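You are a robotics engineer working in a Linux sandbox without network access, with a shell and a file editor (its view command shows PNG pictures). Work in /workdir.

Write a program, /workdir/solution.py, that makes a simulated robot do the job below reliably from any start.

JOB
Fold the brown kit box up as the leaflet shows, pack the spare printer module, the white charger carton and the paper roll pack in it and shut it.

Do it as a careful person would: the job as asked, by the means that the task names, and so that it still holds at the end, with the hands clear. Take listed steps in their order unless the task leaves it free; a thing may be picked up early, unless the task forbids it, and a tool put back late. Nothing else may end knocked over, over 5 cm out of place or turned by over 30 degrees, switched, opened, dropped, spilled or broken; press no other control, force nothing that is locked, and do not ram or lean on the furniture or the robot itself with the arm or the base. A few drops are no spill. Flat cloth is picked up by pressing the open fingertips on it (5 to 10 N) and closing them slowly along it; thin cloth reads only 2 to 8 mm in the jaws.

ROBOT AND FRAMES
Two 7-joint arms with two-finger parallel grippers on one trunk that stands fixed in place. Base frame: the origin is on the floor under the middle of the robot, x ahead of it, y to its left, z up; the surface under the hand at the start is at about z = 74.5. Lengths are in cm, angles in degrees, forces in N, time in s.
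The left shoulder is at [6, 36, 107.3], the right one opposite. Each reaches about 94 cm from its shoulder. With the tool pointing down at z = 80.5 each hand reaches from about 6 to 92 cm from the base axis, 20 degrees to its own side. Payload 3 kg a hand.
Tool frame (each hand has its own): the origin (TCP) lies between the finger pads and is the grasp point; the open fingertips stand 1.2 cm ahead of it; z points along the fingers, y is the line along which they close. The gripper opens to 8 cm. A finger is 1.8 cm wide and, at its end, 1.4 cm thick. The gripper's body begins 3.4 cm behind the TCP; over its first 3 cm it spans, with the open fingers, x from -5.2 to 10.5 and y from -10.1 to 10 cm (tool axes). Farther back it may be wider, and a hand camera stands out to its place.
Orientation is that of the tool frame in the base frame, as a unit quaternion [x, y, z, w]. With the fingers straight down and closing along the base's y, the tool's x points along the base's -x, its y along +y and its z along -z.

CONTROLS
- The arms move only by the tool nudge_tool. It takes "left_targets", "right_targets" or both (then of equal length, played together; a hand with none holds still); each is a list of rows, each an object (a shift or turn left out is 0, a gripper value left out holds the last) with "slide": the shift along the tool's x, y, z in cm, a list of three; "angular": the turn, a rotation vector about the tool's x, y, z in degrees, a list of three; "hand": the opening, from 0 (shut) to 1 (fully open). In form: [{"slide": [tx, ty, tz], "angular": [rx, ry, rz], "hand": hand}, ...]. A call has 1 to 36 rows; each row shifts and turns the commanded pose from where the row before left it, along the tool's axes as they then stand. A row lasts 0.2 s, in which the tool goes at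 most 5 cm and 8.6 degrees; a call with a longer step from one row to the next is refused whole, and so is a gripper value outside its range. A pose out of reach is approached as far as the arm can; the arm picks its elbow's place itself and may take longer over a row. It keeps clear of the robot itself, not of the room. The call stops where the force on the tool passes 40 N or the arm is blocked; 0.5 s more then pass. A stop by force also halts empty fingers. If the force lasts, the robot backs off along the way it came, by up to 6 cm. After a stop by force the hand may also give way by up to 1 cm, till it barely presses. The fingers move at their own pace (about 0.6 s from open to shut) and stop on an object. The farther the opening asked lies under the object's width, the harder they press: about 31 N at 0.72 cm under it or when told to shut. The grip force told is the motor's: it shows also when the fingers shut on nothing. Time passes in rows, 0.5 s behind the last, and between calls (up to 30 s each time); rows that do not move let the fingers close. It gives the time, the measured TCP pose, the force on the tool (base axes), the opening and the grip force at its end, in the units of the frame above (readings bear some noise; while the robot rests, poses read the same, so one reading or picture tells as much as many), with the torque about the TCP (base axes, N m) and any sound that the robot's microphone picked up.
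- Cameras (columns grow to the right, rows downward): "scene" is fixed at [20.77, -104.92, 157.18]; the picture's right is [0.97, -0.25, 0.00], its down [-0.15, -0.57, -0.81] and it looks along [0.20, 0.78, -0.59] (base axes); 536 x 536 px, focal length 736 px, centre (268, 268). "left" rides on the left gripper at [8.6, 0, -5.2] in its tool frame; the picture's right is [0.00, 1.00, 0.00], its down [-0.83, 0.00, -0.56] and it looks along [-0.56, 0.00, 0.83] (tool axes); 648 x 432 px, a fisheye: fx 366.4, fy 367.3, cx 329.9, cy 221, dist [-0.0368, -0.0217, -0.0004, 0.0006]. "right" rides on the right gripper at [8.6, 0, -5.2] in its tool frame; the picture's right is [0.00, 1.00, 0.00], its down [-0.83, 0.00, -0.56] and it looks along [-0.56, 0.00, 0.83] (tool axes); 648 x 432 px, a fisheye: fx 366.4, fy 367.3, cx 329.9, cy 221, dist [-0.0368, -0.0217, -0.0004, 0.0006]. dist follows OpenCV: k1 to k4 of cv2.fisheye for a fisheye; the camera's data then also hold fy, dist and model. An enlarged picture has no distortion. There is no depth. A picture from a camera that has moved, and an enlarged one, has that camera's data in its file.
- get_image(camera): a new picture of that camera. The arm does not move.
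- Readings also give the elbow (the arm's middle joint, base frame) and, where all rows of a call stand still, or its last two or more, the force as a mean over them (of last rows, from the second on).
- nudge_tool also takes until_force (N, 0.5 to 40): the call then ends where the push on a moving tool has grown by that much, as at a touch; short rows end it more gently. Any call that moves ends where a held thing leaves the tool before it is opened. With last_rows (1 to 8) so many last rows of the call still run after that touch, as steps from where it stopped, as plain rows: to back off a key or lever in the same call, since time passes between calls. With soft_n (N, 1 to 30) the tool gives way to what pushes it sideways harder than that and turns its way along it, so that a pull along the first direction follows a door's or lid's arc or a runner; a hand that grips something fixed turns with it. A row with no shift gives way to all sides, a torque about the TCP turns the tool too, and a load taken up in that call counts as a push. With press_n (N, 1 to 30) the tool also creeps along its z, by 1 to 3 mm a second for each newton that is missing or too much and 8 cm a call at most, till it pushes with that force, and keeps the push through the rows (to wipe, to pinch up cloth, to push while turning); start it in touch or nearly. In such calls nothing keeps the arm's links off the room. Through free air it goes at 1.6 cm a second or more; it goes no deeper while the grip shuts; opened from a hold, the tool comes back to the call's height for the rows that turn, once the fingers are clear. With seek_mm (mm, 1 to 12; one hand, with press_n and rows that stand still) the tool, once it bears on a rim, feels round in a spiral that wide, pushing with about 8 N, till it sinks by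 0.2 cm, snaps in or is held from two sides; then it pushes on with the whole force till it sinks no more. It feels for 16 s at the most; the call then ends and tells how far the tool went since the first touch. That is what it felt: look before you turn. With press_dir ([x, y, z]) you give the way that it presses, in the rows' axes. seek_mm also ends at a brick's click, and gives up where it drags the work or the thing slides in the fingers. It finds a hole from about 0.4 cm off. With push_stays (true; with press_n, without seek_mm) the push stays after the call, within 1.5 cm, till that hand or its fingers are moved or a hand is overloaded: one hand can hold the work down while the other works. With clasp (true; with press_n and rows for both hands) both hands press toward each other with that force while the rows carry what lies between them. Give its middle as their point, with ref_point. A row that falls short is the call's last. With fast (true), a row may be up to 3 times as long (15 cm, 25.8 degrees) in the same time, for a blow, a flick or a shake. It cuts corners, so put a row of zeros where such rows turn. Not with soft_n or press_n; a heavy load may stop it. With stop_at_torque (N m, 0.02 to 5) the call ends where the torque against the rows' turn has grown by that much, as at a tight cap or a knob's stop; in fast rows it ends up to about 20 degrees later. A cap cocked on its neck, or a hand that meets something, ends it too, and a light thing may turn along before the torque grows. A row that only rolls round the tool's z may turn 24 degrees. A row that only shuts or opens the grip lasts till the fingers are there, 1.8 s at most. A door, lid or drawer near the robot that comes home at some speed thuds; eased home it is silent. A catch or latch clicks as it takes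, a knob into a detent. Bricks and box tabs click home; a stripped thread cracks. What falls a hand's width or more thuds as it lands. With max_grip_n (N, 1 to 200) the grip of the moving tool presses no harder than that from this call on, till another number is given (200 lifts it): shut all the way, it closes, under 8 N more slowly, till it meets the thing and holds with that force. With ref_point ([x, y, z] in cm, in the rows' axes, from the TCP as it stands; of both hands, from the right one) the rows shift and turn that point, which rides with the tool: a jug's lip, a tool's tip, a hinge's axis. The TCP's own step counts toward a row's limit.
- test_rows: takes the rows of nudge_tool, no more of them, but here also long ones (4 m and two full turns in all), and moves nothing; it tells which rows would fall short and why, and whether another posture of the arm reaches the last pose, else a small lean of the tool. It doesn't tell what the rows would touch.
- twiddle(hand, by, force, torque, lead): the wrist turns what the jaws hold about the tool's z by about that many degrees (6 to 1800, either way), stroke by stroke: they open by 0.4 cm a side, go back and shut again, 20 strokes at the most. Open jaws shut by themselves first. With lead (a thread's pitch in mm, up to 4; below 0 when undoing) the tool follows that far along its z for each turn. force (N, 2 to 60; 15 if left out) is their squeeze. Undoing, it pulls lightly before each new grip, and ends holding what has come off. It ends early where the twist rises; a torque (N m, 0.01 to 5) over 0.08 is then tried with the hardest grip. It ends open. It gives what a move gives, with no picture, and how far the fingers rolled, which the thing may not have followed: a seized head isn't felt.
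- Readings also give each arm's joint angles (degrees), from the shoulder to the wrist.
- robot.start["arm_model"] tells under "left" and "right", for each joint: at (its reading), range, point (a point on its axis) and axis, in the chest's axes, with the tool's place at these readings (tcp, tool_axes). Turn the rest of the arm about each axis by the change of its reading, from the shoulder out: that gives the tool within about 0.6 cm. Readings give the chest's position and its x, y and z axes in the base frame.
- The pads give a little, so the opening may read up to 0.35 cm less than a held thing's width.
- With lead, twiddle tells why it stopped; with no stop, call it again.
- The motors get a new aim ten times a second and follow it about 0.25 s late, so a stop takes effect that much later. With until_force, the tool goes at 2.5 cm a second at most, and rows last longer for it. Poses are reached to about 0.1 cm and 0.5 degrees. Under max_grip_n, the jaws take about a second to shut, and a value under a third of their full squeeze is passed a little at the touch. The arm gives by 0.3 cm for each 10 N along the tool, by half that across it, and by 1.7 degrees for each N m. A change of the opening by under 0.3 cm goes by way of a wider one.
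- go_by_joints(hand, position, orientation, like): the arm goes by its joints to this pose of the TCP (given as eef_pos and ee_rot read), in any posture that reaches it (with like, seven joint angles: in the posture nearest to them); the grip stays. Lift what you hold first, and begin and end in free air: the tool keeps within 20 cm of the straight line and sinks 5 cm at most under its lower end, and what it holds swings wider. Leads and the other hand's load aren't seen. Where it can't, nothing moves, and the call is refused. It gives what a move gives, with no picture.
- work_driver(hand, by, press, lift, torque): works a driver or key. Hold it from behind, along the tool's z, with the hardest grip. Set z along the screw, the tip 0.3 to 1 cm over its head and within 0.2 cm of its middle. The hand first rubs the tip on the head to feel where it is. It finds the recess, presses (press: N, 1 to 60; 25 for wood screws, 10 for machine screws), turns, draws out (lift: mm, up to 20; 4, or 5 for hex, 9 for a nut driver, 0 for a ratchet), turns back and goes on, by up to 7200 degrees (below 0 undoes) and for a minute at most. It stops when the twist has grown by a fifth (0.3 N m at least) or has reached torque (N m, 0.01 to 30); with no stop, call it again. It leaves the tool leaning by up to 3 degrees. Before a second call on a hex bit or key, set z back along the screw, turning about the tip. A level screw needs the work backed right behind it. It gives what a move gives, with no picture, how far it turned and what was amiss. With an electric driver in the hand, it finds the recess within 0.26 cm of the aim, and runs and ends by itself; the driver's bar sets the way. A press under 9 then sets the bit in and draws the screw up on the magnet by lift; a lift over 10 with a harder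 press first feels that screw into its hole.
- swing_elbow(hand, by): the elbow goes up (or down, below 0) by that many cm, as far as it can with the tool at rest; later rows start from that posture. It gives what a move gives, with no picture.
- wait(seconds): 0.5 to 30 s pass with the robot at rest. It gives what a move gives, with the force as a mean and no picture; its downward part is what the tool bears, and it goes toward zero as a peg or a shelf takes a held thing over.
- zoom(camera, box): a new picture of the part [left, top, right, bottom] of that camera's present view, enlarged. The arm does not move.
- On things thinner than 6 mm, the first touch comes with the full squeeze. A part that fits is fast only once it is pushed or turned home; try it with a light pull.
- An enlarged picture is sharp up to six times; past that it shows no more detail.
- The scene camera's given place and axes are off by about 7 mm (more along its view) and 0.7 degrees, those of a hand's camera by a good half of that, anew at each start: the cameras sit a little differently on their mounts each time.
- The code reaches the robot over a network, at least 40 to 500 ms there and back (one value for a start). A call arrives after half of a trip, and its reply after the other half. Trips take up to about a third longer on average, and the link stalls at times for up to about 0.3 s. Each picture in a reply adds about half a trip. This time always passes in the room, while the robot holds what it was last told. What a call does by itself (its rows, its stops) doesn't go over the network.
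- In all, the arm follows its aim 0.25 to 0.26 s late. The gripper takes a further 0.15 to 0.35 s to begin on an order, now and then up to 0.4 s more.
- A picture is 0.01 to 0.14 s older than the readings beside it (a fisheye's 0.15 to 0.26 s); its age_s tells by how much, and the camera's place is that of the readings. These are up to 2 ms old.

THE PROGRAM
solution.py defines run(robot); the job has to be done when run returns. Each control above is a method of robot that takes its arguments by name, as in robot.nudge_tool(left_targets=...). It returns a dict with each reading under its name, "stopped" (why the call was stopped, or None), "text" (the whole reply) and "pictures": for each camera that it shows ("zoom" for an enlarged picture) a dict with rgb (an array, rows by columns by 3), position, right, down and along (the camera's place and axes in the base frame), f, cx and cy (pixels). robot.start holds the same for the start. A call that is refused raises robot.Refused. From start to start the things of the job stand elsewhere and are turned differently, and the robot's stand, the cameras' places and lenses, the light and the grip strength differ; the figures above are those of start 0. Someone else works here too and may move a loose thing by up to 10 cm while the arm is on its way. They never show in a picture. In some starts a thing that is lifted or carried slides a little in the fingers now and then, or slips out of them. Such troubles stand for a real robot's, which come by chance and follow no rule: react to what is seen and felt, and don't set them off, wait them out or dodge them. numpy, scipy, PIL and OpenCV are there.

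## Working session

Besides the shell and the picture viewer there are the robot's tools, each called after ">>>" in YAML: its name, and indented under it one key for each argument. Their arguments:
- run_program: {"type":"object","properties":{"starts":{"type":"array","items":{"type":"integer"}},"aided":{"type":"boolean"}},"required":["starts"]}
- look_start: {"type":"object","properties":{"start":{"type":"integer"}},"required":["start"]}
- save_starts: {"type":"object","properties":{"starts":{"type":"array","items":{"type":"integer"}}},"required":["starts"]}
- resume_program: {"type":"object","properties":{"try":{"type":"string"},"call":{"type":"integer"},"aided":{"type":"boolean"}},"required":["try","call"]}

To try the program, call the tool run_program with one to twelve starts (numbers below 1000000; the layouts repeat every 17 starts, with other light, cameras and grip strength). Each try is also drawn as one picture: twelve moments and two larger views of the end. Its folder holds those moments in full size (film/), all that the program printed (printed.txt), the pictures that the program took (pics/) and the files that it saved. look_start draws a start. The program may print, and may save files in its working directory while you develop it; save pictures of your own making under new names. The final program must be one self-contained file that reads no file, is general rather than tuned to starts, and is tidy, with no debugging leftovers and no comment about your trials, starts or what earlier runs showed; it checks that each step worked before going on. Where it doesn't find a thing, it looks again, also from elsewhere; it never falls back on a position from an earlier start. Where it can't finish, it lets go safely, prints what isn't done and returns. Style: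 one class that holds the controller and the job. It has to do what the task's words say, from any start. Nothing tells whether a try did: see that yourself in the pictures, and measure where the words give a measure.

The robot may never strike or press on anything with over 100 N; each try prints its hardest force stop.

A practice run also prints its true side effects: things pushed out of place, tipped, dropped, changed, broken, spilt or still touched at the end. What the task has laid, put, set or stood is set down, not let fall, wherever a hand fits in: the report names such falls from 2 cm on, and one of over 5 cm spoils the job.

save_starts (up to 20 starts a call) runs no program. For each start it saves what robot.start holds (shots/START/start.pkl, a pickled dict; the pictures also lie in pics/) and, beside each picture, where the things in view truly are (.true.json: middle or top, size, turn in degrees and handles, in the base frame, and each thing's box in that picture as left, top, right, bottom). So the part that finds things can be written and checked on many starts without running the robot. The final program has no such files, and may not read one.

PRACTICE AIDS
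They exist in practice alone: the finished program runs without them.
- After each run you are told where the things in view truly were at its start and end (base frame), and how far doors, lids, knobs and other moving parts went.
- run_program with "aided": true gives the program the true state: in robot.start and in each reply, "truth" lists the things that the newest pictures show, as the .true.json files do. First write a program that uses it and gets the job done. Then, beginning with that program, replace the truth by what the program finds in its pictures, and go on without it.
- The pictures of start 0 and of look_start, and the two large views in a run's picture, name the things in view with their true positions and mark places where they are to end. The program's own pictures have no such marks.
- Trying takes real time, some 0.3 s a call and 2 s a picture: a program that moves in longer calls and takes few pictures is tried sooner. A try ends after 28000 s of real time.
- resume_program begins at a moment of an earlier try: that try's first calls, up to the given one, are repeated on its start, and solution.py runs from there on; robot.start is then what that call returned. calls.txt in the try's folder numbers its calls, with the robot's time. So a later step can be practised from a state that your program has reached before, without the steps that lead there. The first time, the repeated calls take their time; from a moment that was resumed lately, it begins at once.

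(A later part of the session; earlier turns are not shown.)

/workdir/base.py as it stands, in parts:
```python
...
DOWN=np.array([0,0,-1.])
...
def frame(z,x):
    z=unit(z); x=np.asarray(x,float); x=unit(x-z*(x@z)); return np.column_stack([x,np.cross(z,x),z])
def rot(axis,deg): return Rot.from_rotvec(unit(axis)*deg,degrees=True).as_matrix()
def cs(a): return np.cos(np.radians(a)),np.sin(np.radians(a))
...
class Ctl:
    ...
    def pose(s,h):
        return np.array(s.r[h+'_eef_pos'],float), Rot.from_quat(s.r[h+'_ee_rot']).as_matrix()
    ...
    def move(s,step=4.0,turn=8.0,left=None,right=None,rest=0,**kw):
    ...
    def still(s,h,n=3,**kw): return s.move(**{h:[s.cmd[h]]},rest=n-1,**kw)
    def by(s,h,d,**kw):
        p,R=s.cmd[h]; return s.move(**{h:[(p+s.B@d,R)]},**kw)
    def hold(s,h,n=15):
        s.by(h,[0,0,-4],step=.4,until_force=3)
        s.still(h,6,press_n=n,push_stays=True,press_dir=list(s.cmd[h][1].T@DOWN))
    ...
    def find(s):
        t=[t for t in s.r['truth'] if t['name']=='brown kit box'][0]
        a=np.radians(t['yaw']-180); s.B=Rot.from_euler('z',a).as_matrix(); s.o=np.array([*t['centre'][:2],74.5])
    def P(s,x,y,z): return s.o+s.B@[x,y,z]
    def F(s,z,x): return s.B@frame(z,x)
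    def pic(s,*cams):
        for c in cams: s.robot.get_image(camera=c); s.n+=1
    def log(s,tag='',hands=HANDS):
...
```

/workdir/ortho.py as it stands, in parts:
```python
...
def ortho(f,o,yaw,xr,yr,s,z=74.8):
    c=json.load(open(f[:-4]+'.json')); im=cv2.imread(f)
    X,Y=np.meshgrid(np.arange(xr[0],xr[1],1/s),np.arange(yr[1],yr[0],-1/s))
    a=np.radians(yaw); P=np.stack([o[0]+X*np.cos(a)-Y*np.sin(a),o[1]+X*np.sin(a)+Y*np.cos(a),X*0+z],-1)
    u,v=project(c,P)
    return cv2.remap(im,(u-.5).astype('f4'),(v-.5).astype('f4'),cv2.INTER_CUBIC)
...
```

>>> resume_program:
  try: "008_start0"
  call: 5
  aided: true

```text
start 0: the program ran to its end; ended at 70 s after 29 calls; force stops 0; side effects: kit box is still touched; picture: runs/012_start0/film.png
truly, at the start (base frame, cm): brown kit box middle [42.0, -9.6, 74.6], turned 175.0 degrees; spare printer module middle [67.0, 12.7, 76.1], turned 109.0 degrees; brown kit box inside top [42.0, -9.8, 74.8], turned 175.0 degrees; white charger carton middle [32.3, 21.2, 75.9], turned -143.0 degrees; paper roll pack middle [46.4, 25.8, 76.0], turned 125.0 degrees; leaflet middle [75.0, -16.0, 87.8], turned -83.0 degrees; brown kit box left back ear middle [53.3, -21.1, 74.6], turned to 0.0 degrees (shut 90.0, open 0.0); brown kit box left side middle [54.2, -10.7, 74.6], turned to 0.0 degrees (shut 90.0, open 0.0); brown kit box left lid wing middle [51.4, -31.3, 74.6], turned to 0.0 degrees (shut 90.0, open 0.0); brown kit box back wall middle [41.1, -20.1, 74.6], turned to -0.0 degrees (shut 90.0, open 0.0); brown kit box left front ear middle [55.1, -0.2, 74.6], turned to -0.0 degrees (shut 90.0, open 0.0); marker pen middle [81.8, 22.0, 75.4], turned 160.0 degrees; brown kit box lid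 middle [40.3, -30.0, 74.6], turned to 0.0 degrees (shut 90.0, open 0.0); brown kit box front wall middle [43.0, 0.8, 74.6], turned to -0.0 degrees (shut 90.0, open 0.0); brown kit box lid flap middle [39.4, -39.4, 74.6], turned to 0.0 degrees (shut 90.0, open 0.0); brown kit box wall top middle [43.2, 3.7, 74.6], turned to -0.0 degrees (shut 90.0, open 0.0)
truly, at the end (base frame, cm): brown kit box middle [43.0, -9.8, 74.6], turned 176.0 degrees; spare printer module middle [67.0, 12.7, 76.1], turned 109.0 degrees; brown kit box inside top [43.0, -10.0, 74.8], turned 176.0 degrees; white charger carton middle [32.3, 21.2, 75.9], turned -143.0 degrees; paper roll pack middle [46.4, 25.8, 76.0], turned 125.0 degrees; brown kit box right side middle [30.8, -9.0, 74.8], turned to 4.4 degrees (shut 90.0, open 0.0); brown kit box front wall middle [43.6, 0.7, 74.7], turned to 0.3 degrees (shut 90.0, open 0.0); brown kit box left side middle [55.2, -10.6, 74.7], turned to 0.8 degrees (shut 90.0, open 0.0); brown kit box right back ear middle [30.1, -19.4, 74.8], turned to 0.0 degrees (shut 90.0, open 0.0); brown kit box left front ear middle [55.8, -0.1, 74.7], turned to 0.2 degrees (shut 90.0, open 0.0); brown kit box wall top middle [43.8, 3.5, 74.7], turned to -0.0 degrees (shut 90.0, open 0.0); brown kit box inner wall middle [44.0, 6.4, 74.7], turned to -0.0 degrees (shut 90.0, open 0.0); brown kit box back wall middle [42.3, -20.2, 74.6], turned to 0.0 degrees (shut 90.0, open 0.0); brown kit box right front ear middle [31.5, 1.5, 74.8], turned to 0.0 degrees (shut 90.0, open 0.0); brown kit box left back ear middle [54.5, -21.0, 74.7], turned to 0.0 degrees (shut 90.0, open 0.0); brown kit box right lid wing middle [30.5, -29.8, 74.7], turned to 0.0 degrees (shut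 90.0, open 0.0)
truly, parts that move: brown kit box left back ear turns from 90 (shut) to 0 (open) degrees: 0 at the start, 0 to 0 on the way, 0 at the end; brown kit box left side turns from 90 (shut) to 0 (open) degrees: 0 at the start, 0 to 0.8 on the way, 0.8 at the end; brown kit box left lid wing turns from 90 (shut) to 0 (open) degrees: 0 at the start, 0 to 0 on the way, 0 at the end; brown kit box back wall turns from 90 (shut) to 0 (open) degrees: -0 at the start, -0 to 0.2 on the way, 0 at the end; brown kit box left front ear turns from 90 (shut) to 0 (open) degrees: -0 at the start, -0 to 0.2 on the way, 0.2 at the end; brown kit box lid turns from 90 (shut) to 0 (open) degrees: 0 at the start, 0 to 0 on the way, 0 at the end; brown kit box front wall turns from 90 (shut) to 0 (open) degrees: -0 at the start, -0 to 0.3 on the way, 0.3 at the end; brown kit box lid flap turns from 90 (shut) to 0 (open) degrees: 0 at the start, 0 to 0 on the way, 0 at the end
#1 15  l[5.02 4.06 1.73] F[-4.9  2.9 14.3] r[-16.24  -2.36   1.57] F[-0.1  0.  -0.2] box[0.1 0.  0.1] 175 t0 
#2 17  l[5.03 4.05 1.73] F[-4.8  2.9 13.9] r[-16.25  -2.34   1.38] F[-0.1 -0.1 -0.1] box[0.1 0.  0.1] 175 t0 
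#3 18 edge l[5.04 4.05 1.73] F[-4.9  2.8 13.4] r[-15.72  -2.32   1.32] F[-0.1  0.6  0.5] box[0.1 0.  0.1] 175 t0 stop
#4 20 press l[5.05 4.05 1.73] F[-4.4  2.9 14.5] r[-15.63  -2.32   1.31] F[-3.8  0.3  0.1] box[0.1 0.  0.1] 175 t0 
#5 22 walk l[5.08 4.02 1.74] F[-2.9  2.2 15.4] r[-15.56  -2.65   1.67] F[-4.9  0.6  0.6] box[ 0.1 -0.1  0.1] 175 t0 rs=1 
#6 23 ramp l[5.28 4.02 1.79] F[ 1.   0.9 13.6] r[-15.6   -2.65   2.64] F[-8.2 -3.9 -1.3] box[ 0.4 -0.1  0.3] 176 t1 ls=1 rs=15 
#9 26 a45 r[-13.81  -2.35   3.41] F[-0.  -0.   0.1] box[ 1.  -0.1  0.1] 176 t0 ls=1 rs=4 
#10 28 a60 r[-13.07  -2.45   4.15] F[-0.   0.   0.2] box[ 1.  -0.1  0.1] 176 t0 ls=1 rs=4 
#11 30    back r[-14.57  -2.31   2.57] F[-0.1 -0.1  0.1] box[ 1.  -0.1  0.1] 176 t0 ls=1 rs=4 
#13 34 a75 r[-12.09  -2.5    4.44] F[ 0.   0.1 -0.1] box[ 1.  -0.1  0.1] 176 t0 ls=1 rs=4 
#14 37    back r[-14.5   -2.42   2.43] F[-0.1  0.  -0.4] box[ 1.  -0.1  0.1] 176 t0 ls=1 rs=4 
#16 41 a90 r[-10.98  -2.5    4.79] F[ 0.1  0.2 -0. ] box[ 1.  -0.1  0.1] 176 t0 ls=1 rs=4 
#17 44    back r[-14.55  -2.35   2.45] F[-0.3 -0.  -0.1] box[ 1.  -0.1  0.1] 176 t0 ls=1 rs=4 
#19 48 a105 r[-9.99 -2.33  4.75] F[-0.1 -0.  -0.1] box[ 1.  -0.1  0.1] 176 t0 ls=1 rs=4 
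#20 51    back r[-13.91  -2.44   3.31] F[-0.  -0.1  0.1] box[ 1.  -0.1  0.1] 176 t0 ls=1 rs=4 
#22 56 a120 r[-9.04 -2.32  4.35] F[ 0.2 -0.2  0.1] box[ 1.  -0.1  0.1] 176 t0 ls=1 rs=4 
#23 59    back r[-13.22  -2.31   4.02] F[-0.  -0.2 -0.2] box[ 1.  -0.1  0.1] 176 t0 ls=1 rs=4 
#25 64 a135 r[-8.11 -2.33  3.62] F[-0.5 -0.2 -0.2] box[ 1.  -0.1  0.1] 176 t0 ls=1 rs=4 
#26 66    back r[-12.19  -2.44   4.5 ] F[0.1 0.2 0. ] box[ 1.  -0.1  0.1] 176 t0 ls=1 rs=4
```

```bash
cd /workdir; sed -n '1,16p' runs/012_start0/calls.txt | tr '\n' ';'; cat > main.py <<'EOF'
def run(robot):
    c=Ctl(robot)
    R0=frame(DOWN,[-1,0,0]); E=np.array([-.9,0,1.2])
    def put(R,pt,w): return (c.P(*(np.array(w)-R@pt)),c.B@R)
    c.by('left',[0,0,2],step=1)
    c.move(left=[(c.P(4,3,2.3),c.F(DOWN,[1,1,0]),.3)],right=[(*put(R0,E,[-16,-2,3]),0)],step=2)
    c.hold('left',25); c.log('hold')
    c.move(right=[put(R0,E,[-15.3,-2,.15])],step=.5,rest=2); c.log()
    c.by('right',[1.5,0,0],step=.15,until_force=2.5); c.log('edge')
    kw=lambda:dict(press_n=5,press_dir=list(c.cmd['right'][1].T@c.B@[1,0,0]))
    c.still('right',2,**kw()); c.log('press')
    for grp in (((7,4),(10,9),(13,14)),((16,19),(20,24),(24,29)),((28,32),(32,35),(36,35))):
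        p,R=c.cmd['right']; b0=c.B.T@(p+R@E-c.o); a0=grp[0][0]-3.5
        def at(a,tilt=0):
            co,si=cs(a); c0,s0=cs(a0); return put(rot([0,1,0],-tilt)@R0,E,[b0[0]+5.05*(c0-co),b0[1],b0[2]+5.05*(si-s0)])
        c.move(right=[at(a,t) for a,t in grp],rest=1,**kw()); c.log('ramp')
    c.find()
    c.pic('right','scene')
    Rt=rot([0,1,0],-35)@R0
    def at(a,r=4.0):
        co,si=cs(a); return put(Rt,E,[-9.66-r*co-.15*si,-2.,.14+r*si-.15*co])
    for a in (50,60,75,90,105,120,135):
        c.move(right=[at(b) for b in (a-10,a-5,a)],step=.5,rest=3); c.log(f'a{a}',['right'])
        if a>=60:
            c.move(right=[at(b) for b in np.arange(a,max(25,a-70),-8)],step=1,rest=3); c.log(f'   back',['right'])
            c.move(right=[at(b) for b in np.arange(max(25,a-70),a,8)],step=1)
    c.pic('right','left')
EOF
cat base.py main.py > solution.py
python3 - <<'EOF'
import json,cv2,numpy as np
from ortho import *
tiles=[]
for i in range(17):
    im=ortho(f'shots/{i}/pics/000_scene.png',(0,0),0,(10,105),(-75,50),3.2,74.5)
    for x in range(10,105,10):
        cv2.line(im,(int((x-10)*3.2),0),(int((x-10)*3.2),400),(255,255,255) if x!=50 else (0,0,255),1)
    cv2.line(im,(0,160),(400,160),(0,0,255),1)
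    cv2.putText(im,str(i),(5,20),0,.7,(0,255,255),2); tiles.append(im)
tiles.append(tiles[0]*0)
cv2.imwrite('pics/v.png',np.vstack([np.hstack(tiles[r*6:r*6+6]) for r in range(3)]))
EOF
```

```text
1 3.4 s nudge_tool;2 7.5 s nudge_tool;3 9.5 s nudge_tool;4 11.3 s nudge_tool;5 13.0 s nudge_tool;6 14.9 s nudge_tool;7 16.6 s nudge_tool;8 18.4 s nudge_tool;9 19.7 s nudge_tool;10 21.6 s nudge_tool;11 23.4 s nudge_tool;12 23.6 s get_image;13 23.9 s get_image;14 26.2 s nudge_tool;15 28.1 s nudge_tool;16 30.4 s nudge_tool;
```

>>> resume_program:
  try: "012_start0"
  call: 14
  aided: true

```text
start 0: the program ran to its end; ended at 88 s after 33 calls; force stops 0; side effects: kit box is still touched; kit box right side is still touched; picture: runs/013_start0/film.png
truly, at the start (base frame, cm): brown kit box middle [42.0, -9.6, 74.6], turned 175.0 degrees; spare printer module middle [67.0, 12.7, 76.1], turned 109.0 degrees; brown kit box inside top [42.0, -9.8, 74.8], turned 175.0 degrees; white charger carton middle [32.3, 21.2, 75.9], turned -143.0 degrees; paper roll pack middle [46.4, 25.8, 76.0], turned 125.0 degrees; leaflet middle [75.0, -16.0, 87.8], turned -83.0 degrees; brown kit box left back ear middle [53.3, -21.1, 74.6], turned to 0.0 degrees (shut 90.0, open 0.0); brown kit box left side middle [54.2, -10.7, 74.6], turned to 0.0 degrees (shut 90.0, open 0.0); brown kit box left lid wing middle [51.4, -31.3, 74.6], turned to 0.0 degrees (shut 90.0, open 0.0); brown kit box back wall middle [41.1, -20.1, 74.6], turned to -0.0 degrees (shut 90.0, open 0.0); brown kit box left front ear middle [55.1, -0.2, 74.6], turned to -0.0 degrees (shut 90.0, open 0.0); marker pen middle [81.8, 22.0, 75.4], turned 160.0 degrees; brown kit box lid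 middle [40.3, -30.0, 74.6], turned to 0.0 degrees (shut 90.0, open 0.0); brown kit box front wall middle [43.0, 0.8, 74.6], turned to -0.0 degrees (shut 90.0, open 0.0); brown kit box lid flap middle [39.4, -39.4, 74.6], turned to 0.0 degrees (shut 90.0, open 0.0); brown kit box wall top middle [43.2, 3.7, 74.6], turned to -0.0 degrees (shut 90.0, open 0.0)
truly, at the end (base frame, cm): brown kit box middle [43.1, -10.0, 74.6], turned 176.0 degrees; spare printer module middle [67.0, 12.7, 76.1], turned 109.0 degrees; brown kit box inside top [43.1, -10.2, 74.8], turned 176.0 degrees; white charger carton middle [32.3, 21.2, 75.9], turned -143.0 degrees; paper roll pack middle [46.4, 25.8, 76.0], turned 125.0 degrees; brown kit box right side middle [35.0, -9.5, 76.7], turned to 125.6 degrees (shut 90.0, open 0.0); brown kit box front wall middle [43.8, 0.5, 74.7], turned to 0.2 degrees (shut 90.0, open 0.0); brown kit box right back ear middle [34.4, -19.9, 76.7], turned to 0.0 degrees (shut 90.0, open 0.0); brown kit box left side middle [55.3, -10.8, 74.7], turned to 0.7 degrees (shut 90.0, open 0.0); brown kit box wall top middle [44.0, 3.3, 74.7], turned to -0.0 degrees (shut 90.0, open 0.0); brown kit box left front ear middle [56.0, -0.3, 74.7], turned to 0.2 degrees (shut 90.0, open 0.0); brown kit box right front ear middle [35.6, 1.0, 76.7], turned to -0.1 degrees (shut 90.0, open 0.0); brown kit box back wall middle [42.5, -20.5, 74.6], turned to 0.0 degrees (shut 90.0, open 0.0); brown kit box inner wall middle [44.1, 6.2, 74.7], turned to -0.0 degrees (shut 90.0, open 0.0); brown kit box left back ear middle [54.7, -21.2, 74.7], turned to 0.0 degrees (shut 90.0, open 0.0); brown kit box right lid wing middle [30.7, -30.0, 74.7], turned to 0.0 degrees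 (shut 90.0, open 0.0)
truly, parts that move: brown kit box left back ear turns from 90 (shut) to 0 (open) degrees: 0 at the start, 0 to 0 on the way, 0 at the end; brown kit box left side turns from 90 (shut) to 0 (open) degrees: 0 at the start, 0 to 0.8 on the way, 0.7 at the end; brown kit box left lid wing turns from 90 (shut) to 0 (open) degrees: 0 at the start, 0 to 0 on the way, 0 at the end; brown kit box back wall turns from 90 (shut) to 0 (open) degrees: -0 at the start, -0 to 0.2 on the way, 0 at the end; brown kit box left front ear turns from 90 (shut) to 0 (open) degrees: -0 at the start, -0 to 0.2 on the way, 0.2 at the end; brown kit box lid turns from 90 (shut) to 0 (open) degrees: 0 at the start, 0 to 0 on the way, 0 at the end; brown kit box front wall turns from 90 (shut) to 0 (open) degrees: -0 at the start, -0 to 0.3 on the way, 0.2 at the end; brown kit box lid flap turns from 90 (shut) to 0 (open) degrees: 0 at the start, 0 to 0 on the way, 0 at the end
#4 32 hold l[3.69 2.89 1.49] F[-7.4  7.3 21.7] ERR0.7,0 r[-16.88  -1.97   4.16] F[-0.1 -0.1  0. ] box[-0.1 -0.   0.1] 176 t0 ls=1 rs=4 
#5 35  l[3.7  2.88 1.5 ] F[-8.4  7.7 25. ] ERR0.7,0 r[-16.16  -1.96   1.3 ] F[ 0.2  0.4 -0.4] box[-0.1 -0.   0.1] 176 t0 ls=1 rs=4 
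#6 36 edge l[3.71 2.88 1.5 ] F[-7.   7.4 24.5] ERR0.7,0 r[-15.74  -1.98   1.31] F[-1.  -0.1 -0.7] box[-0.1 -0.   0.1] 176 t0 ls=1 rs=4 stop
#7 38 press l[3.72 2.87 1.5 ] F[-7.5  7.4 24. ] ERR0.7,0 r[-15.64  -1.97   1.31] F[-3.7 -1.8  0.2] box[-0.1 -0.   0.1] 176 t0 ls=1 rs=4 
#8 39 ramp l[3.75 2.86 1.49] F[-6.2  9.1 26.2] ERR0.7,0 r[-15.77  -1.98   1.86] F[-4.8 -0.1  0.1] box[0.  0.  0.1] 176 t0 ls=1 rs=13 
#9 40 ramp l[3.77 2.85 1.49] F[-6.1  7.7 25.3] ERR0.7,0 r[-15.65  -1.95   2.45] F[-5.7  0.3 -2.8] box[0.  0.  0.1] 176 t0 ls=1 rs=23 
#10 42 ramp l[3.79 2.83 1.49] F[-5.3  6.6 27.4] ERR0.7,0 r[-15.23  -1.99   3.18] F[-1.8  0.3 -3.5] box[ 0.  -0.1  0.1] 176 t0 ls=1 rs=34 
#13 45 a50 r[-14.06  -2.07   3.5 ] F[-4.7  0.9 -0.8] box[0.  0.  0.1] 177 t0 ls=1 rs=47 
#14 46 a60 r[-13.37  -2.06   4.02] F[-4.4 -1.2 -1. ] box[0.1 0.  0.1] 177 t0 ls=1 rs=57 
#15 49    back r[-14.77  -1.9    2.24] F[-1.3  0.3 -0.4] box[0.1 0.  0.1] 177 t0 ls=1 rs=31 
#17 52 a75 r[-12.47  -1.99   4.35] F[-4.1  0.7 -1.4] box[0.1 0.  0.1] 177 t0 ls=1 rs=70 
#18 55    back r[-14.87  -1.87   2.24] F[-0.2 -0.2 -0.2] box[0.1 0.  0.1] 177 t0 ls=1 rs=34 
#20 59 a90 r[-11.55  -1.9    4.47] F[-4.   1.  -0.6] box[ 0.1 -0.1  0.1] 177 t0 ls=1 rs=83 
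#21 62    back r[-14.84  -2.     2.13] F[ 0.2  0.  -0.1] box[ 0.1 -0.1  0.1] 177 t0 ls=1 rs=42 
#23 66 a105 r[-10.43  -1.98   4.5 ] F[-3.2  0.9  1.6] box[ 0.1 -0.1  0.1] 177 t0 ls=1 rs=100 
#24 70    back r[-14.34  -2.     3.08] F[-0.2  0.2 -0. ] box[ 0.1 -0.1  0.1] 177 t0 ls=1 rs=51 
#26 74 a120 r[-9.39 -1.96  4.17] F[-3.2  1.2  2.2] box[ 0.1 -0.1  0.1] 177 t0 ls=1 rs=116 
#27 77    back r[-13.59  -1.92   3.89] F[-0.2  0.3 -0.3] box[ 0.1 -0.1  0.1] 177 t0 ls=1 rs=60 
#29 82 a135 r[-8.52 -2.    3.51] F[-2.1  1.2  3.1] box[ 0.1 -0.1  0.1] 176 t0 ls=1 rs=132 
#30 85    back r[-12.61  -1.96   4.27] F[ 0.2  0.  -0.3] box[ 0.1 -0.1  0.1] 176 t0 ls=1 rs=70
```

View /workdir/pics/v.png

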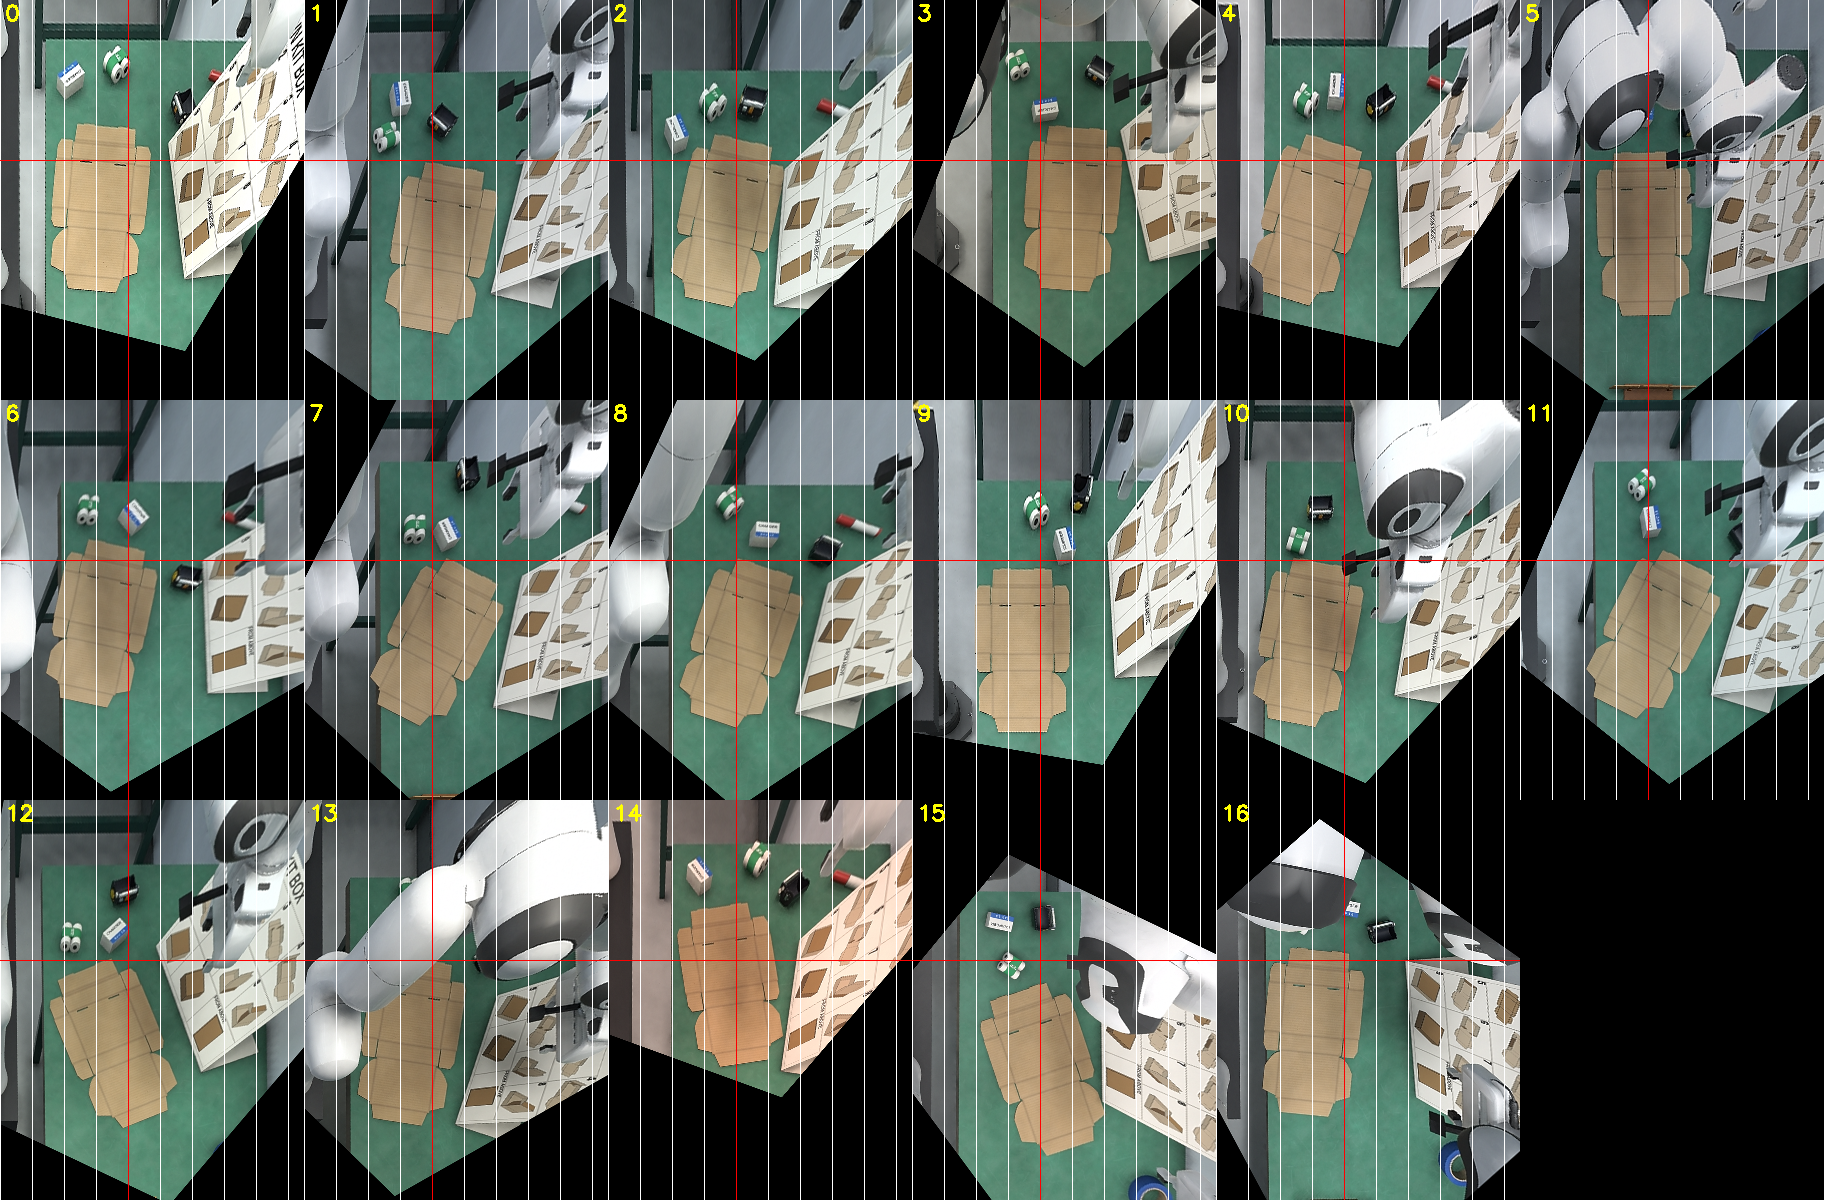

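```bash
cd /workdir
cat > main.py <<'EOF'
def run(robot):
    c=Ctl(robot)
    R0=frame(DOWN,[-1,0,0]); E=np.array([-.9,0,1.2])
    def put(R,pt,w): return (c.P(*(np.array(w)-R@pt)),c.B@R)
    def at(a,r=4.0):
        co,si=cs(a); return put(rot([0,1,0],-35+max(0,a-135)*.6)@R0,E,[-9.66-r*co-.15*si,-2.,.14+r*si-.15*co])
    def cycle(a,hold=0,after=0):
        c.move(right=[at(b) for b in np.linspace(c.a,a,12)],step=1,rest=3); c.log(f'a{a}',['right'])
        if hold:
            for i in range(2): c.r=robot.wait(seconds=hold/2); c.log('  held',['right'])
        c.a=a-85
        c.move(right=[at(b) for b in np.linspace(a,c.a,12)],step=1,rest=3); c.log(f'   back',['right'])
        if after:
            for i in range(2): c.r=robot.wait(seconds=after/2); c.log('  after',['right'])
    c.a=130
    cycle(135);cycle(135);cycle(135,30,30);cycle(155);cycle(170);cycle(180,0,30)
EOF
cat base.py main.py > solution.py; tail -4 runs/013_start0/calls.txt
```

```text
44 84.9 s nudge_tool
45 87.4 s nudge_tool
46 87.5 s get_image
47 87.8 s get_image
```

>>> resume_program:
  try: "013_start0"
  call: 45
  aided: true

```text
start 0: the program ran to its end; ended at 224 s after 18 calls; force stops 0; side effects: kit box is still touched; picture: runs/014_start0/film.png
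truly, at the start (base frame, cm): brown kit box middle [42.0, -9.6, 74.6], turned 175.0 degrees; spare printer module middle [67.0, 12.7, 76.1], turned 109.0 degrees; brown kit box inside top [42.0, -9.8, 74.8], turned 175.0 degrees; white charger carton middle [32.3, 21.2, 75.9], turned -143.0 degrees; paper roll pack middle [46.4, 25.8, 76.0], turned 125.0 degrees; leaflet middle [75.0, -16.0, 87.8], turned -83.0 degrees; brown kit box left back ear middle [53.3, -21.1, 74.6], turned to 0.0 degrees (shut 90.0, open 0.0); brown kit box left side middle [54.2, -10.7, 74.6], turned to 0.0 degrees (shut 90.0, open 0.0); brown kit box left lid wing middle [51.4, -31.3, 74.6], turned to 0.0 degrees (shut 90.0, open 0.0); brown kit box back wall middle [41.1, -20.1, 74.6], turned to -0.0 degrees (shut 90.0, open 0.0); brown kit box left front ear middle [55.1, -0.2, 74.6], turned to -0.0 degrees (shut 90.0, open 0.0); marker pen middle [81.8, 22.0, 75.4], turned 160.0 degrees; brown kit box lid middle [40.3, -30.0, 74.6], turned to 0.0 degrees (shut 90.0, open 0.0); brown kit box front wall middle [43.0, 0.8, 74.6], turned to -0.0 degrees (shut 90.0, open 0.0); brown kit box lid flap middle [39.4, -39.4, 74.6], turned to 0.0 degrees (shut 90.0, open 0.0); brown kit box wall top middle [43.2, 3.7, 74.6], turned to -0.0 degrees (shut 90.0, open 0.0)
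truly, at the end (base frame, cm): brown kit box middle [43.2, -10.1, 74.6], turned 176.0 degrees; spare printer module middle [67.0, 12.7, 76.1], turned 109.0 degrees; brown kit box inside top [43.2, -10.3, 74.8], turned 176.0 degrees; white charger carton middle [32.3, 21.2, 75.9], turned -143.0 degrees; paper roll pack middle [46.4, 25.8, 76.0], turned 125.0 degrees; brown kit box right side middle [33.3, -9.5, 77.2], turned to 83.5 degrees (shut 90.0, open 0.0); brown kit box front wall middle [43.9, 0.3, 74.7], turned to 0.1 degrees (shut 90.0, open 0.0); brown kit box left side middle [55.4, -10.9, 74.7], turned to 0.6 degrees (shut 90.0, open 0.0); brown kit box right back ear middle [32.3, -19.9, 77.1], turned to -7.3 degrees (shut 90.0, open 0.0); brown kit box wall top middle [44.0, 3.2, 74.7], turned to -0.0 degrees (shut 90.0, open 0.0); brown kit box left front ear middle [56.0, -0.4, 74.7], turned to 0.1 degrees (shut 90.0, open 0.0); brown kit box right front ear middle [33.6, 1.0, 77.1], turned to -7.3 degrees (shut 90.0, open 0.0); brown kit box back wall middle [42.6, -20.6, 74.6], turned to 0.1 degrees (shut 90.0, open 0.0); brown kit box inner wall middle [44.2, 6.1, 74.7], turned to -0.0 degrees (shut 90.0, open 0.0); brown kit box left back ear middle [54.7, -21.3, 74.7], turned to 0.0 degrees (shut 90.0, open 0.0); brown kit box right lid wing middle [30.8, -30.1, 74.7], turned to -0.0 degrees (shut 90.0, open 0.0)
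truly, parts that move: brown kit box left back ear turns from 90 (shut) to 0 (open) degrees: 0 at the start, 0 to 0 on the way, 0 at the end; brown kit box left side turns from 90 (shut) to 0 (open) degrees: 0 at the start, 0 to 0.8 on the way, 0.6 at the end; brown kit box left lid wing turns from 90 (shut) to 0 (open) degrees: 0 at the start, 0 to 0 on the way, 0 at the end; brown kit box back wall turns from 90 (shut) to 0 (open) degrees: -0 at the start, -0 to 0.1 on the way, 0.1 at the end; brown kit box left front ear turns from 90 (shut) to 0 (open) degrees: -0 at the start, -0 to 0.2 on the way, 0.1 at the end; brown kit box lid turns from 90 (shut) to 0 (open) degrees: 0 at the start, 0 to 0 on the way, 0 at the end; brown kit box front wall turns from 90 (shut) to 0 (open) degrees: -0 at the start, -0 to 0.3 on the way, 0.1 at the end; brown kit box lid flap turns from 90 (shut) to 0 (open) degrees: 0 at the start, 0 to 0 on the way, 0 at the end
#1 91 a135 r[-8.35 -1.92  3.68] F[-2.   0.5  1.8] box[0.  0.  0.1] 176 t0 ls=1 rs=133 
#2 95    back r[-13.72  -1.82   3.53] F[-0.   0.1  0. ] box[0.  0.  0.1] 176 t0 ls=1 rs=77 
#3 98 a135 r[-8.38 -1.93  3.64] F[-0.7 -0.7  2.9] box[0.1 0.  0.1] 176 t0 ls=1 rs=133 
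#4 102    back r[-13.63  -1.97   3.65] F[-0.1 -0.1  0.1] box[0.1 0.  0.1] 176 t0 ls=1 rs=78 
#5 106 a135 r[-8.3  -1.98  3.55] F[-1.9  2.3  3.8] box[0.1 0.  0.1] 176 t0 ls=1 rbe=-1 rfe=-1 rs=135 
#5 122   held r[-8.29 -2.    3.55] F[-1.7  1.7  3.4] box[ 0.1 -0.1  0.1] 176 t0 ls=1 rbe=-1 rfe=-1 rs=135 
#5 137   held r[-8.28 -2.02  3.55] F[-1.5  1.3  3.3] box[ 0.1 -0.1  0.1] 176 t0 ls=1 rbe=-1 rfe=-1 rs=135 
#6 141    back r[-13.56  -1.88   3.64] F[0. 0. 0.] box[ 0.1 -0.1  0.1] 176 t0 ls=1 rbe=-1 rfe=-1 rs=80 
#6 156   after r[-13.56  -1.88   3.63] F[-0.1  0.   0. ] box[ 0.1 -0.1  0.1] 176 t0 ls=1 rbe=-1 rfe=-1 rs=80 
#6 172   after r[-13.56  -1.88   3.64] F[ 0.  -0.   0.1] box[ 0.1 -0.1  0.1] 176 t0 ls=1 rbe=-1 rfe=-1 rs=80 
#7 176 a155 r[-7.77 -1.82  3.33] F[-10.    0.1   9.9] ERR0.7,3 box[ 0.1 -0.1  0.1] 176 t0 ls=1 rbe=-16 rfe=-17 rs=143 
#8 179    back r[-12.77  -1.98   4.42] F[-0.2  0.3  0. ] box[ 0.1 -0.1  0.1] 176 t0 ls=1 rbe=-6 rfe=-6 rs=82 
#9 182 a170 r[-7.58 -2.    3.35] F[-8.3 -1.9  9. ] ERR1.6,13 box[ 0.1 -0.1  0.1] 176 t0 ls=1 rbe=-20 rfe=-20 rs=144 
#10 186    back r[-12.61  -1.82   4.65] F[-0.3 -0.3  0.1] ERR1.0,12 box[ 0.1 -0.1  0.1] 176 t0 ls=1 rbe=-7 rfe=-7 rs=84 
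#11 189 a180 r[-7.68 -1.87  3.52] F[-2.9  0.3  7. ] ERR2.4,20 box[ 0.1 -0.1  0.1] 176 t0 ls=1 rbe=-16 rfe=-16 rs=142 
#12 193    back r[-12.6   -1.84   4.84] F[-0.1  0.   0. ] ERR1.7,20 box[ 0.1 -0.1  0.1] 176 t0 ls=1 rbe=-7 rfe=-7 rs=84 
#12 208   after r[-12.6   -1.84   4.84] F[0.  0.1 0. ] ERR1.7,20 box[ 0.1 -0.1  0.1] 176 t0 ls=1 rbe=-7 rfe=-7 rs=84 
#12 224   after r[-12.6   -1.84   4.84] F[ 0. -0. -0.] ERR1.7,20 box[ 0.1 -0.1  0.1] 176 t0 ls=1 rbe=-7 rfe=-7 rs=84
```

```bash
cd /workdir
cat >> base.py <<'EOF'
UP=-DOWN; X=np.array([1.,0,0]); Y=np.array([0,1.,0])
class Job(Ctl):
    def put(s,R,pt,w): return (s.P(*(np.array(w,float)-R@pt)),s.B@R)
    def loc(s,h,pt=(0,0,0),meas=False):
        p,R=s.pose(h) if meas else s.cmd[h]
        return s.B.T@(p+R@np.array(pt,float)-s.o)
    def ori(s,h): return s.B.T@s.cmd[h][1]
    def turn_way(s,h,R):
        """intermediate orientations so that the wrist turns the way its range allows"""
        lo=70 if h=='right' else -45
        az=lambda M:(np.degrees(np.arctan2(M[1,0],M[0,0]))-lo)%360+lo
        a,b=az(s.cmd[h][1]),az(R)
        if abs(a-b)<120: return []
        return [frame(DOWN,[*cs((a+b)/2),0])]
    def fly(s,z=16,**goals):
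        way={}
        for h,g in goals.items():
            p,R=s.cmd[h]; top=max(74.5+z,p[2],g[0][2]); a=np.array([*p[:2],max(p[2],74.5+z)]); b=np.array([*g[0][:2],max(g[0][2],74.5+z)])
            way[h]=[(a,R)]+[((a+b)/2,M) for M in s.turn_way(h,g[1])]+[(b,g[1],*g[2:]),g]
        s.move(**way,rest=1)
    def press(s,h,d,n): return dict(press_n=n,press_dir=list(s.cmd[h][1].T@s.B@d))
    def pin(s,h,x,y,R,opening=.6,n=22):
        s.fly(**{h:(*s.put(R,[0,0,1.2],[x,y,1.2]),opening)})
        s.hold(h,n)
    def unpin(s,h,up=3):
        s.by(h,[0,0,.9],step=.3); s.by(h,[0,0,up])
    def peel(s,h,H,u,L,side=1,gap=2.0,N=5,top=36,tilt=25):
        H=np.array(H,float); u=np.array(u,float); R0=frame(DOWN,u); v=R0[:,1]*side
        a=1.4+gap/2; A=np.array([-.9,a*side,1.2]); B=np.array([-.9,-a*side,1.2])
        psi=np.degrees(.26/(2*a)); rho=np.degrees(.6/(2*a))
        def ori(roll,yaw,tl=0): return rot(np.cross(UP,u),tl)@rot(np.cross(u,v),yaw)@rot(np.cross(v,UP),roll)@R0
        R=ori(0,psi); W=H+u*(L+.6)+v*a; W[2]=.5
        s.fly(**{h:(*s.put(R,A,W+[0,0,1]),gap/8)})
        s.move(**{h:[s.put(R,A,W)]},step=.4,rest=2)
        for _ in range(2):
            low=min(s.loc(h,np.array([x,y,1.2]),True)[2] for x in (-.9,.9) for y in (-a,a))
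            s.by(h,[0,0,.14-low],step=.12,rest=1)
        s.by(h,-u*1.6,step=.15,until_force=2.5); s.log('edge',[h])
        s.still(h,2,**s.press(h,-u,N)); s.log('press',[h])
        a0=s.loc(h,A); b0=s.loc(h,B); way=[]
        for roll,yaw,extra in ((.35,1,.01),(.7,1,.03),(1,1,.05),(1,.4,.08),(1,0,.12),(1,-.4,.08),(1,-1,.05)):
            R=ori(roll*rho,yaw*psi); lead=min((R@A)@u,(R@B)@u)
            way.append(s.put(R,B,b0+u*((a0-b0)@u-extra*5/L-lead+(R@B)@u)))
        s.move(**{h:way},**s.press(h,-u,N)); s.log(f'walk',[h]); print('   B',s.loc(h,B,True).round(2))
        C=B+[0,0,-.5]; c0=s.loc(h,C); t0=np.degrees(.6/L); way=[]
        for t in np.linspace(t0,top,10)[1:]:
            f=(t-t0)/(top-t0); R=ori(rho*max(0,1-1.5*f),-psi*min(1,3-3*f),tilt*f)
            way.append(s.put(R,C,c0+L*(u*(cs(t)[0]-cs(t0)[0])+UP*(cs(t)[1]-cs(t0)[1]))))
        s.move(**{h:way},rest=1,**s.press(h,-u,N)); s.log('lift',[h])
    def arc(s,h,H,u,r,angles,tilt,hold=0):
        H=np.array(H,float); u=np.array(u,float); E=np.array([-.9,0,1.2]); way=[]
        for i,t in enumerate(angles):
            c,n=cs(t); tl=np.interp(i,[0,max(1,len(angles)-1)],np.broadcast_to(tilt,2)); rr=np.interp(i,[0,max(1,len(angles)-1)],np.broadcast_to(r,2))
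            way.append(s.put(rot(np.cross(UP,u),tl)@frame(DOWN,u),E,H+rr*(c*u+n*UP)+.14*(n*u-c*UP)))
        s.move(**{h:way},rest=1+int(hold*5),step=1.5)
EOF
cat > main.py <<'EOF'
def run(robot):
    c=Job(robot)
    c.move(left=[(np.array([40,30,100.]),c.cmd['left'][1])])
    c.pin('right',0,0,frame(DOWN,-X),1,10); c.log('pin')
    p,R=c.cmd['right']
    c.move(right=[(p+[-2,-6,0],rot(UP,5)@R)],step=.7,turn=2,rest=1,**c.press('right',DOWN,10)); c.log('drag')
    c.unpin('right'); c.find(); c.log('free'); print(c.o)
    c.fly(right=c.put(frame(DOWN,X),[0,0,0],[12,-20,16]))
    c.pin('left',-5.3,1,frame(DOWN,-X)); c.log('pin')
    c.peel('right',[9.66,-1,.14],X,5.05,tilt=0,N=6)
    c.arc('right',[9.66,-1,.14],X,(4.6,4.2),np.linspace(42,115,12),(0,20)); c.log('arc')
    c.pic('scene')
EOF
cat base.py main.py > solution.py
```

```text
(no output)
```

>>> run_program:
  starts: [0]
  aided: true

```text
start 0: the program ran to its end; ended at 47 s after 21 calls; force stops 0; side effects: kit box is still touched; kit box left side is still touched; picture: runs/015_start0/film.png
truly, at the start (base frame, cm): brown kit box middle [42.0, -9.6, 74.6], turned 175.0 degrees; spare printer module middle [67.0, 12.7, 76.1], turned 109.0 degrees; brown kit box inside top [42.0, -9.8, 74.8], turned 175.0 degrees; white charger carton middle [32.3, 21.2, 75.9], turned -143.0 degrees; paper roll pack middle [46.4, 25.8, 76.0], turned 125.0 degrees; leaflet middle [75.0, -16.0, 87.8], turned -83.0 degrees; brown kit box left back ear middle [53.3, -21.1, 74.6], turned to 0.0 degrees (shut 90.0, open 0.0); brown kit box left side middle [54.2, -10.7, 74.6], turned to 0.0 degrees (shut 90.0, open 0.0); brown kit box left lid wing middle [51.4, -31.3, 74.6], turned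 to 0.0 degrees (shut 90.0, open 0.0); brown kit box back wall middle [41.1, -20.1, 74.6], turned to -0.0 degrees (shut 90.0, open 0.0); brown kit box left front ear middle [55.1, -0.2, 74.6], turned to -0.0 degrees (shut 90.0, open 0.0); marker pen middle [81.8, 22.0, 75.4], turned 160.0 degrees; brown kit box lid middle [40.3, -30.0, 74.6], turned to 0.0 degrees (shut 90.0, open 0.0); brown kit box front wall middle [43.0, 0.8, 74.6], turned to -0.0 degrees (shut 90.0, open 0.0); brown kit box lid flap middle [39.4, -39.4, 74.6], turned to 0.0 degrees (shut 90.0, open 0.0); brown kit box wall top middle [43.2, 3.7, 74.6], turned to -0.0 degrees (shut 90.0, open 0.0)
truly, at the end (base frame, cm): brown kit box middle [41.8, -10.5, 74.6], turned 175.0 degrees; spare printer module middle [67.0, 12.7, 76.1], turned 109.0 degrees; brown kit box inside top [41.8, -10.7, 74.8], turned 175.0 degrees; white charger carton middle [32.3, 21.2, 75.9], turned -143.0 degrees; paper roll pack middle [46.4, 25.8, 76.0], turned 125.0 degrees; brown kit box left side middle [50.3, -11.2, 77.0], turned to 114.6 degrees (shut 90.0, open 0.0); brown kit box right side middle [29.6, -9.5, 74.7], turned to 0.1 degrees (shut 90.0, open 0.0); brown kit box left back ear middle [49.5, -21.6, 77.0], turned to 0.2 degrees (shut 90.0, open 0.0); brown kit box front wall middle [42.6, 0.0, 74.7], turned to 0.0 degrees (shut 90.0, open 0.0); brown kit box left front ear middle [51.2, -0.7, 77.0], turned to 0.0 degrees (shut 90.0, open 0.0); brown kit box right front ear middle [30.5, 0.9, 74.7], turned to 0.0 degrees (shut 90.0, open 0.0); brown kit box back wall middle [41.0, -20.9, 74.6], turned to 0.1 degrees (shut 90.0, open 0.0); brown kit box right back ear middle [28.8, -19.9, 74.7], turned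 to 0.2 degrees (shut 90.0, open 0.0); brown kit box wall top middle [42.8, 2.8, 74.7], turned to -0.0 degrees (shut 90.0, open 0.0); brown kit box inner wall middle [43.1, 5.7, 74.7], turned to -0.0 degrees (shut 90.0, open 0.0); brown kit box left lid wing middle [51.3, -32.1, 74.7], turned to 0.0 degrees (shut 90.0, open 0.0)
truly, parts that move: brown kit box left back ear turns from 90 (shut) to 0 (open) degrees: 0 at the start, 0 to 0.2 on the way, 0.2 at the end; brown kit box left side turns from 90 (shut) to 0 (open) degrees: 0 at the start, 0 to 114.6 on the way, 114.6 at the end; brown kit box left lid wing turns from 90 (shut) to 0 (open) degrees: 0 at the start, 0 to 0 on the way, 0 at the end; brown kit box back wall turns from 90 (shut) to 0 (open) degrees: -0 at the start, -0 to 0.1 on the way, 0.1 at the end; brown kit box left front ear turns from 90 (shut) to 0 (open) degrees: -0 at the start, -0 to -0 on the way, 0 at the end; brown kit box lid turns from 90 (shut) to 0 (open) degrees: 0 at the start, 0 to 0 on the way, -0 at the end; brown kit box front wall turns from 90 (shut) to 0 (open) degrees: -0 at the start, -0 to -0 on the way, 0 at the end; brown kit box lid flap turns from 90 (shut) to 0 (open) degrees: 0 at the start, 0 to 0 on the way, 0 at the end
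#4 8 pin l[-5.54 39.18 25.49] F[-0.1 -0.1  0. ] r[0.09 0.04 1.5 ] F[-2.  -2.3  9.3] box[0.  0.  0.1] 175 t0 
#5 11 drag l[-5.53 39.2  25.48] F[-0.6 -0.2  0.5] r[-1.24 -5.92  1.52] F[1.4 4.8 8.2] box[-0.1 -0.8  0.1] 175 t0 
#7 14 free l[-5.36 40.   25.47] F[ 0.3 -0.7  0.5] r[-1.24 -5.2   4.8 ] F[ 1.4 -0.1 -0.2] box[0.  0.  0.2] 175 t0 
[ 41.8 -10.4  74.5]
#11 27 pin l[-5.36  0.91  1.5 ] F[-5.2  6.3 20. ] r[ 12.13 -19.86  15.96] F[-0.3  0.1  0.1] box[0.  0.  0.1] 175 t0 
#16 37 edge r[15.76 -0.85  1.42] F[ 1.8 -0.1 -1.1] box[ 0.  -0.1  0.1] 175 t0 stop
#17 38 press r[15.72 -0.86  1.4 ] F[ 3.4 -0.5  0.2] box[ 0.  -0.1  0.1] 175 t0 
#18 40 walk r[15.62 -0.63  1.63] F[ 4.4 -2.1 -1.5] box[ 0.  -0.1  0.1] 175 t0 ls=6 
   B [14.64  1.56  0.14]
#19 43 lift r[14.91 -0.77  3.69] F[ 2.9 -0.7 -2.3] box[ 0.  -0.1  0.1] 175 t0 ls=32 
#20 46 arc l[-5.33  0.87  1.52] F[-5.7  5.4 21.8] r[ 9.37 -0.81  4.82] F[ 3.1 -0.8  3.2] box[ 0.  -0.1  0.1] 175 t0 ls=114
```

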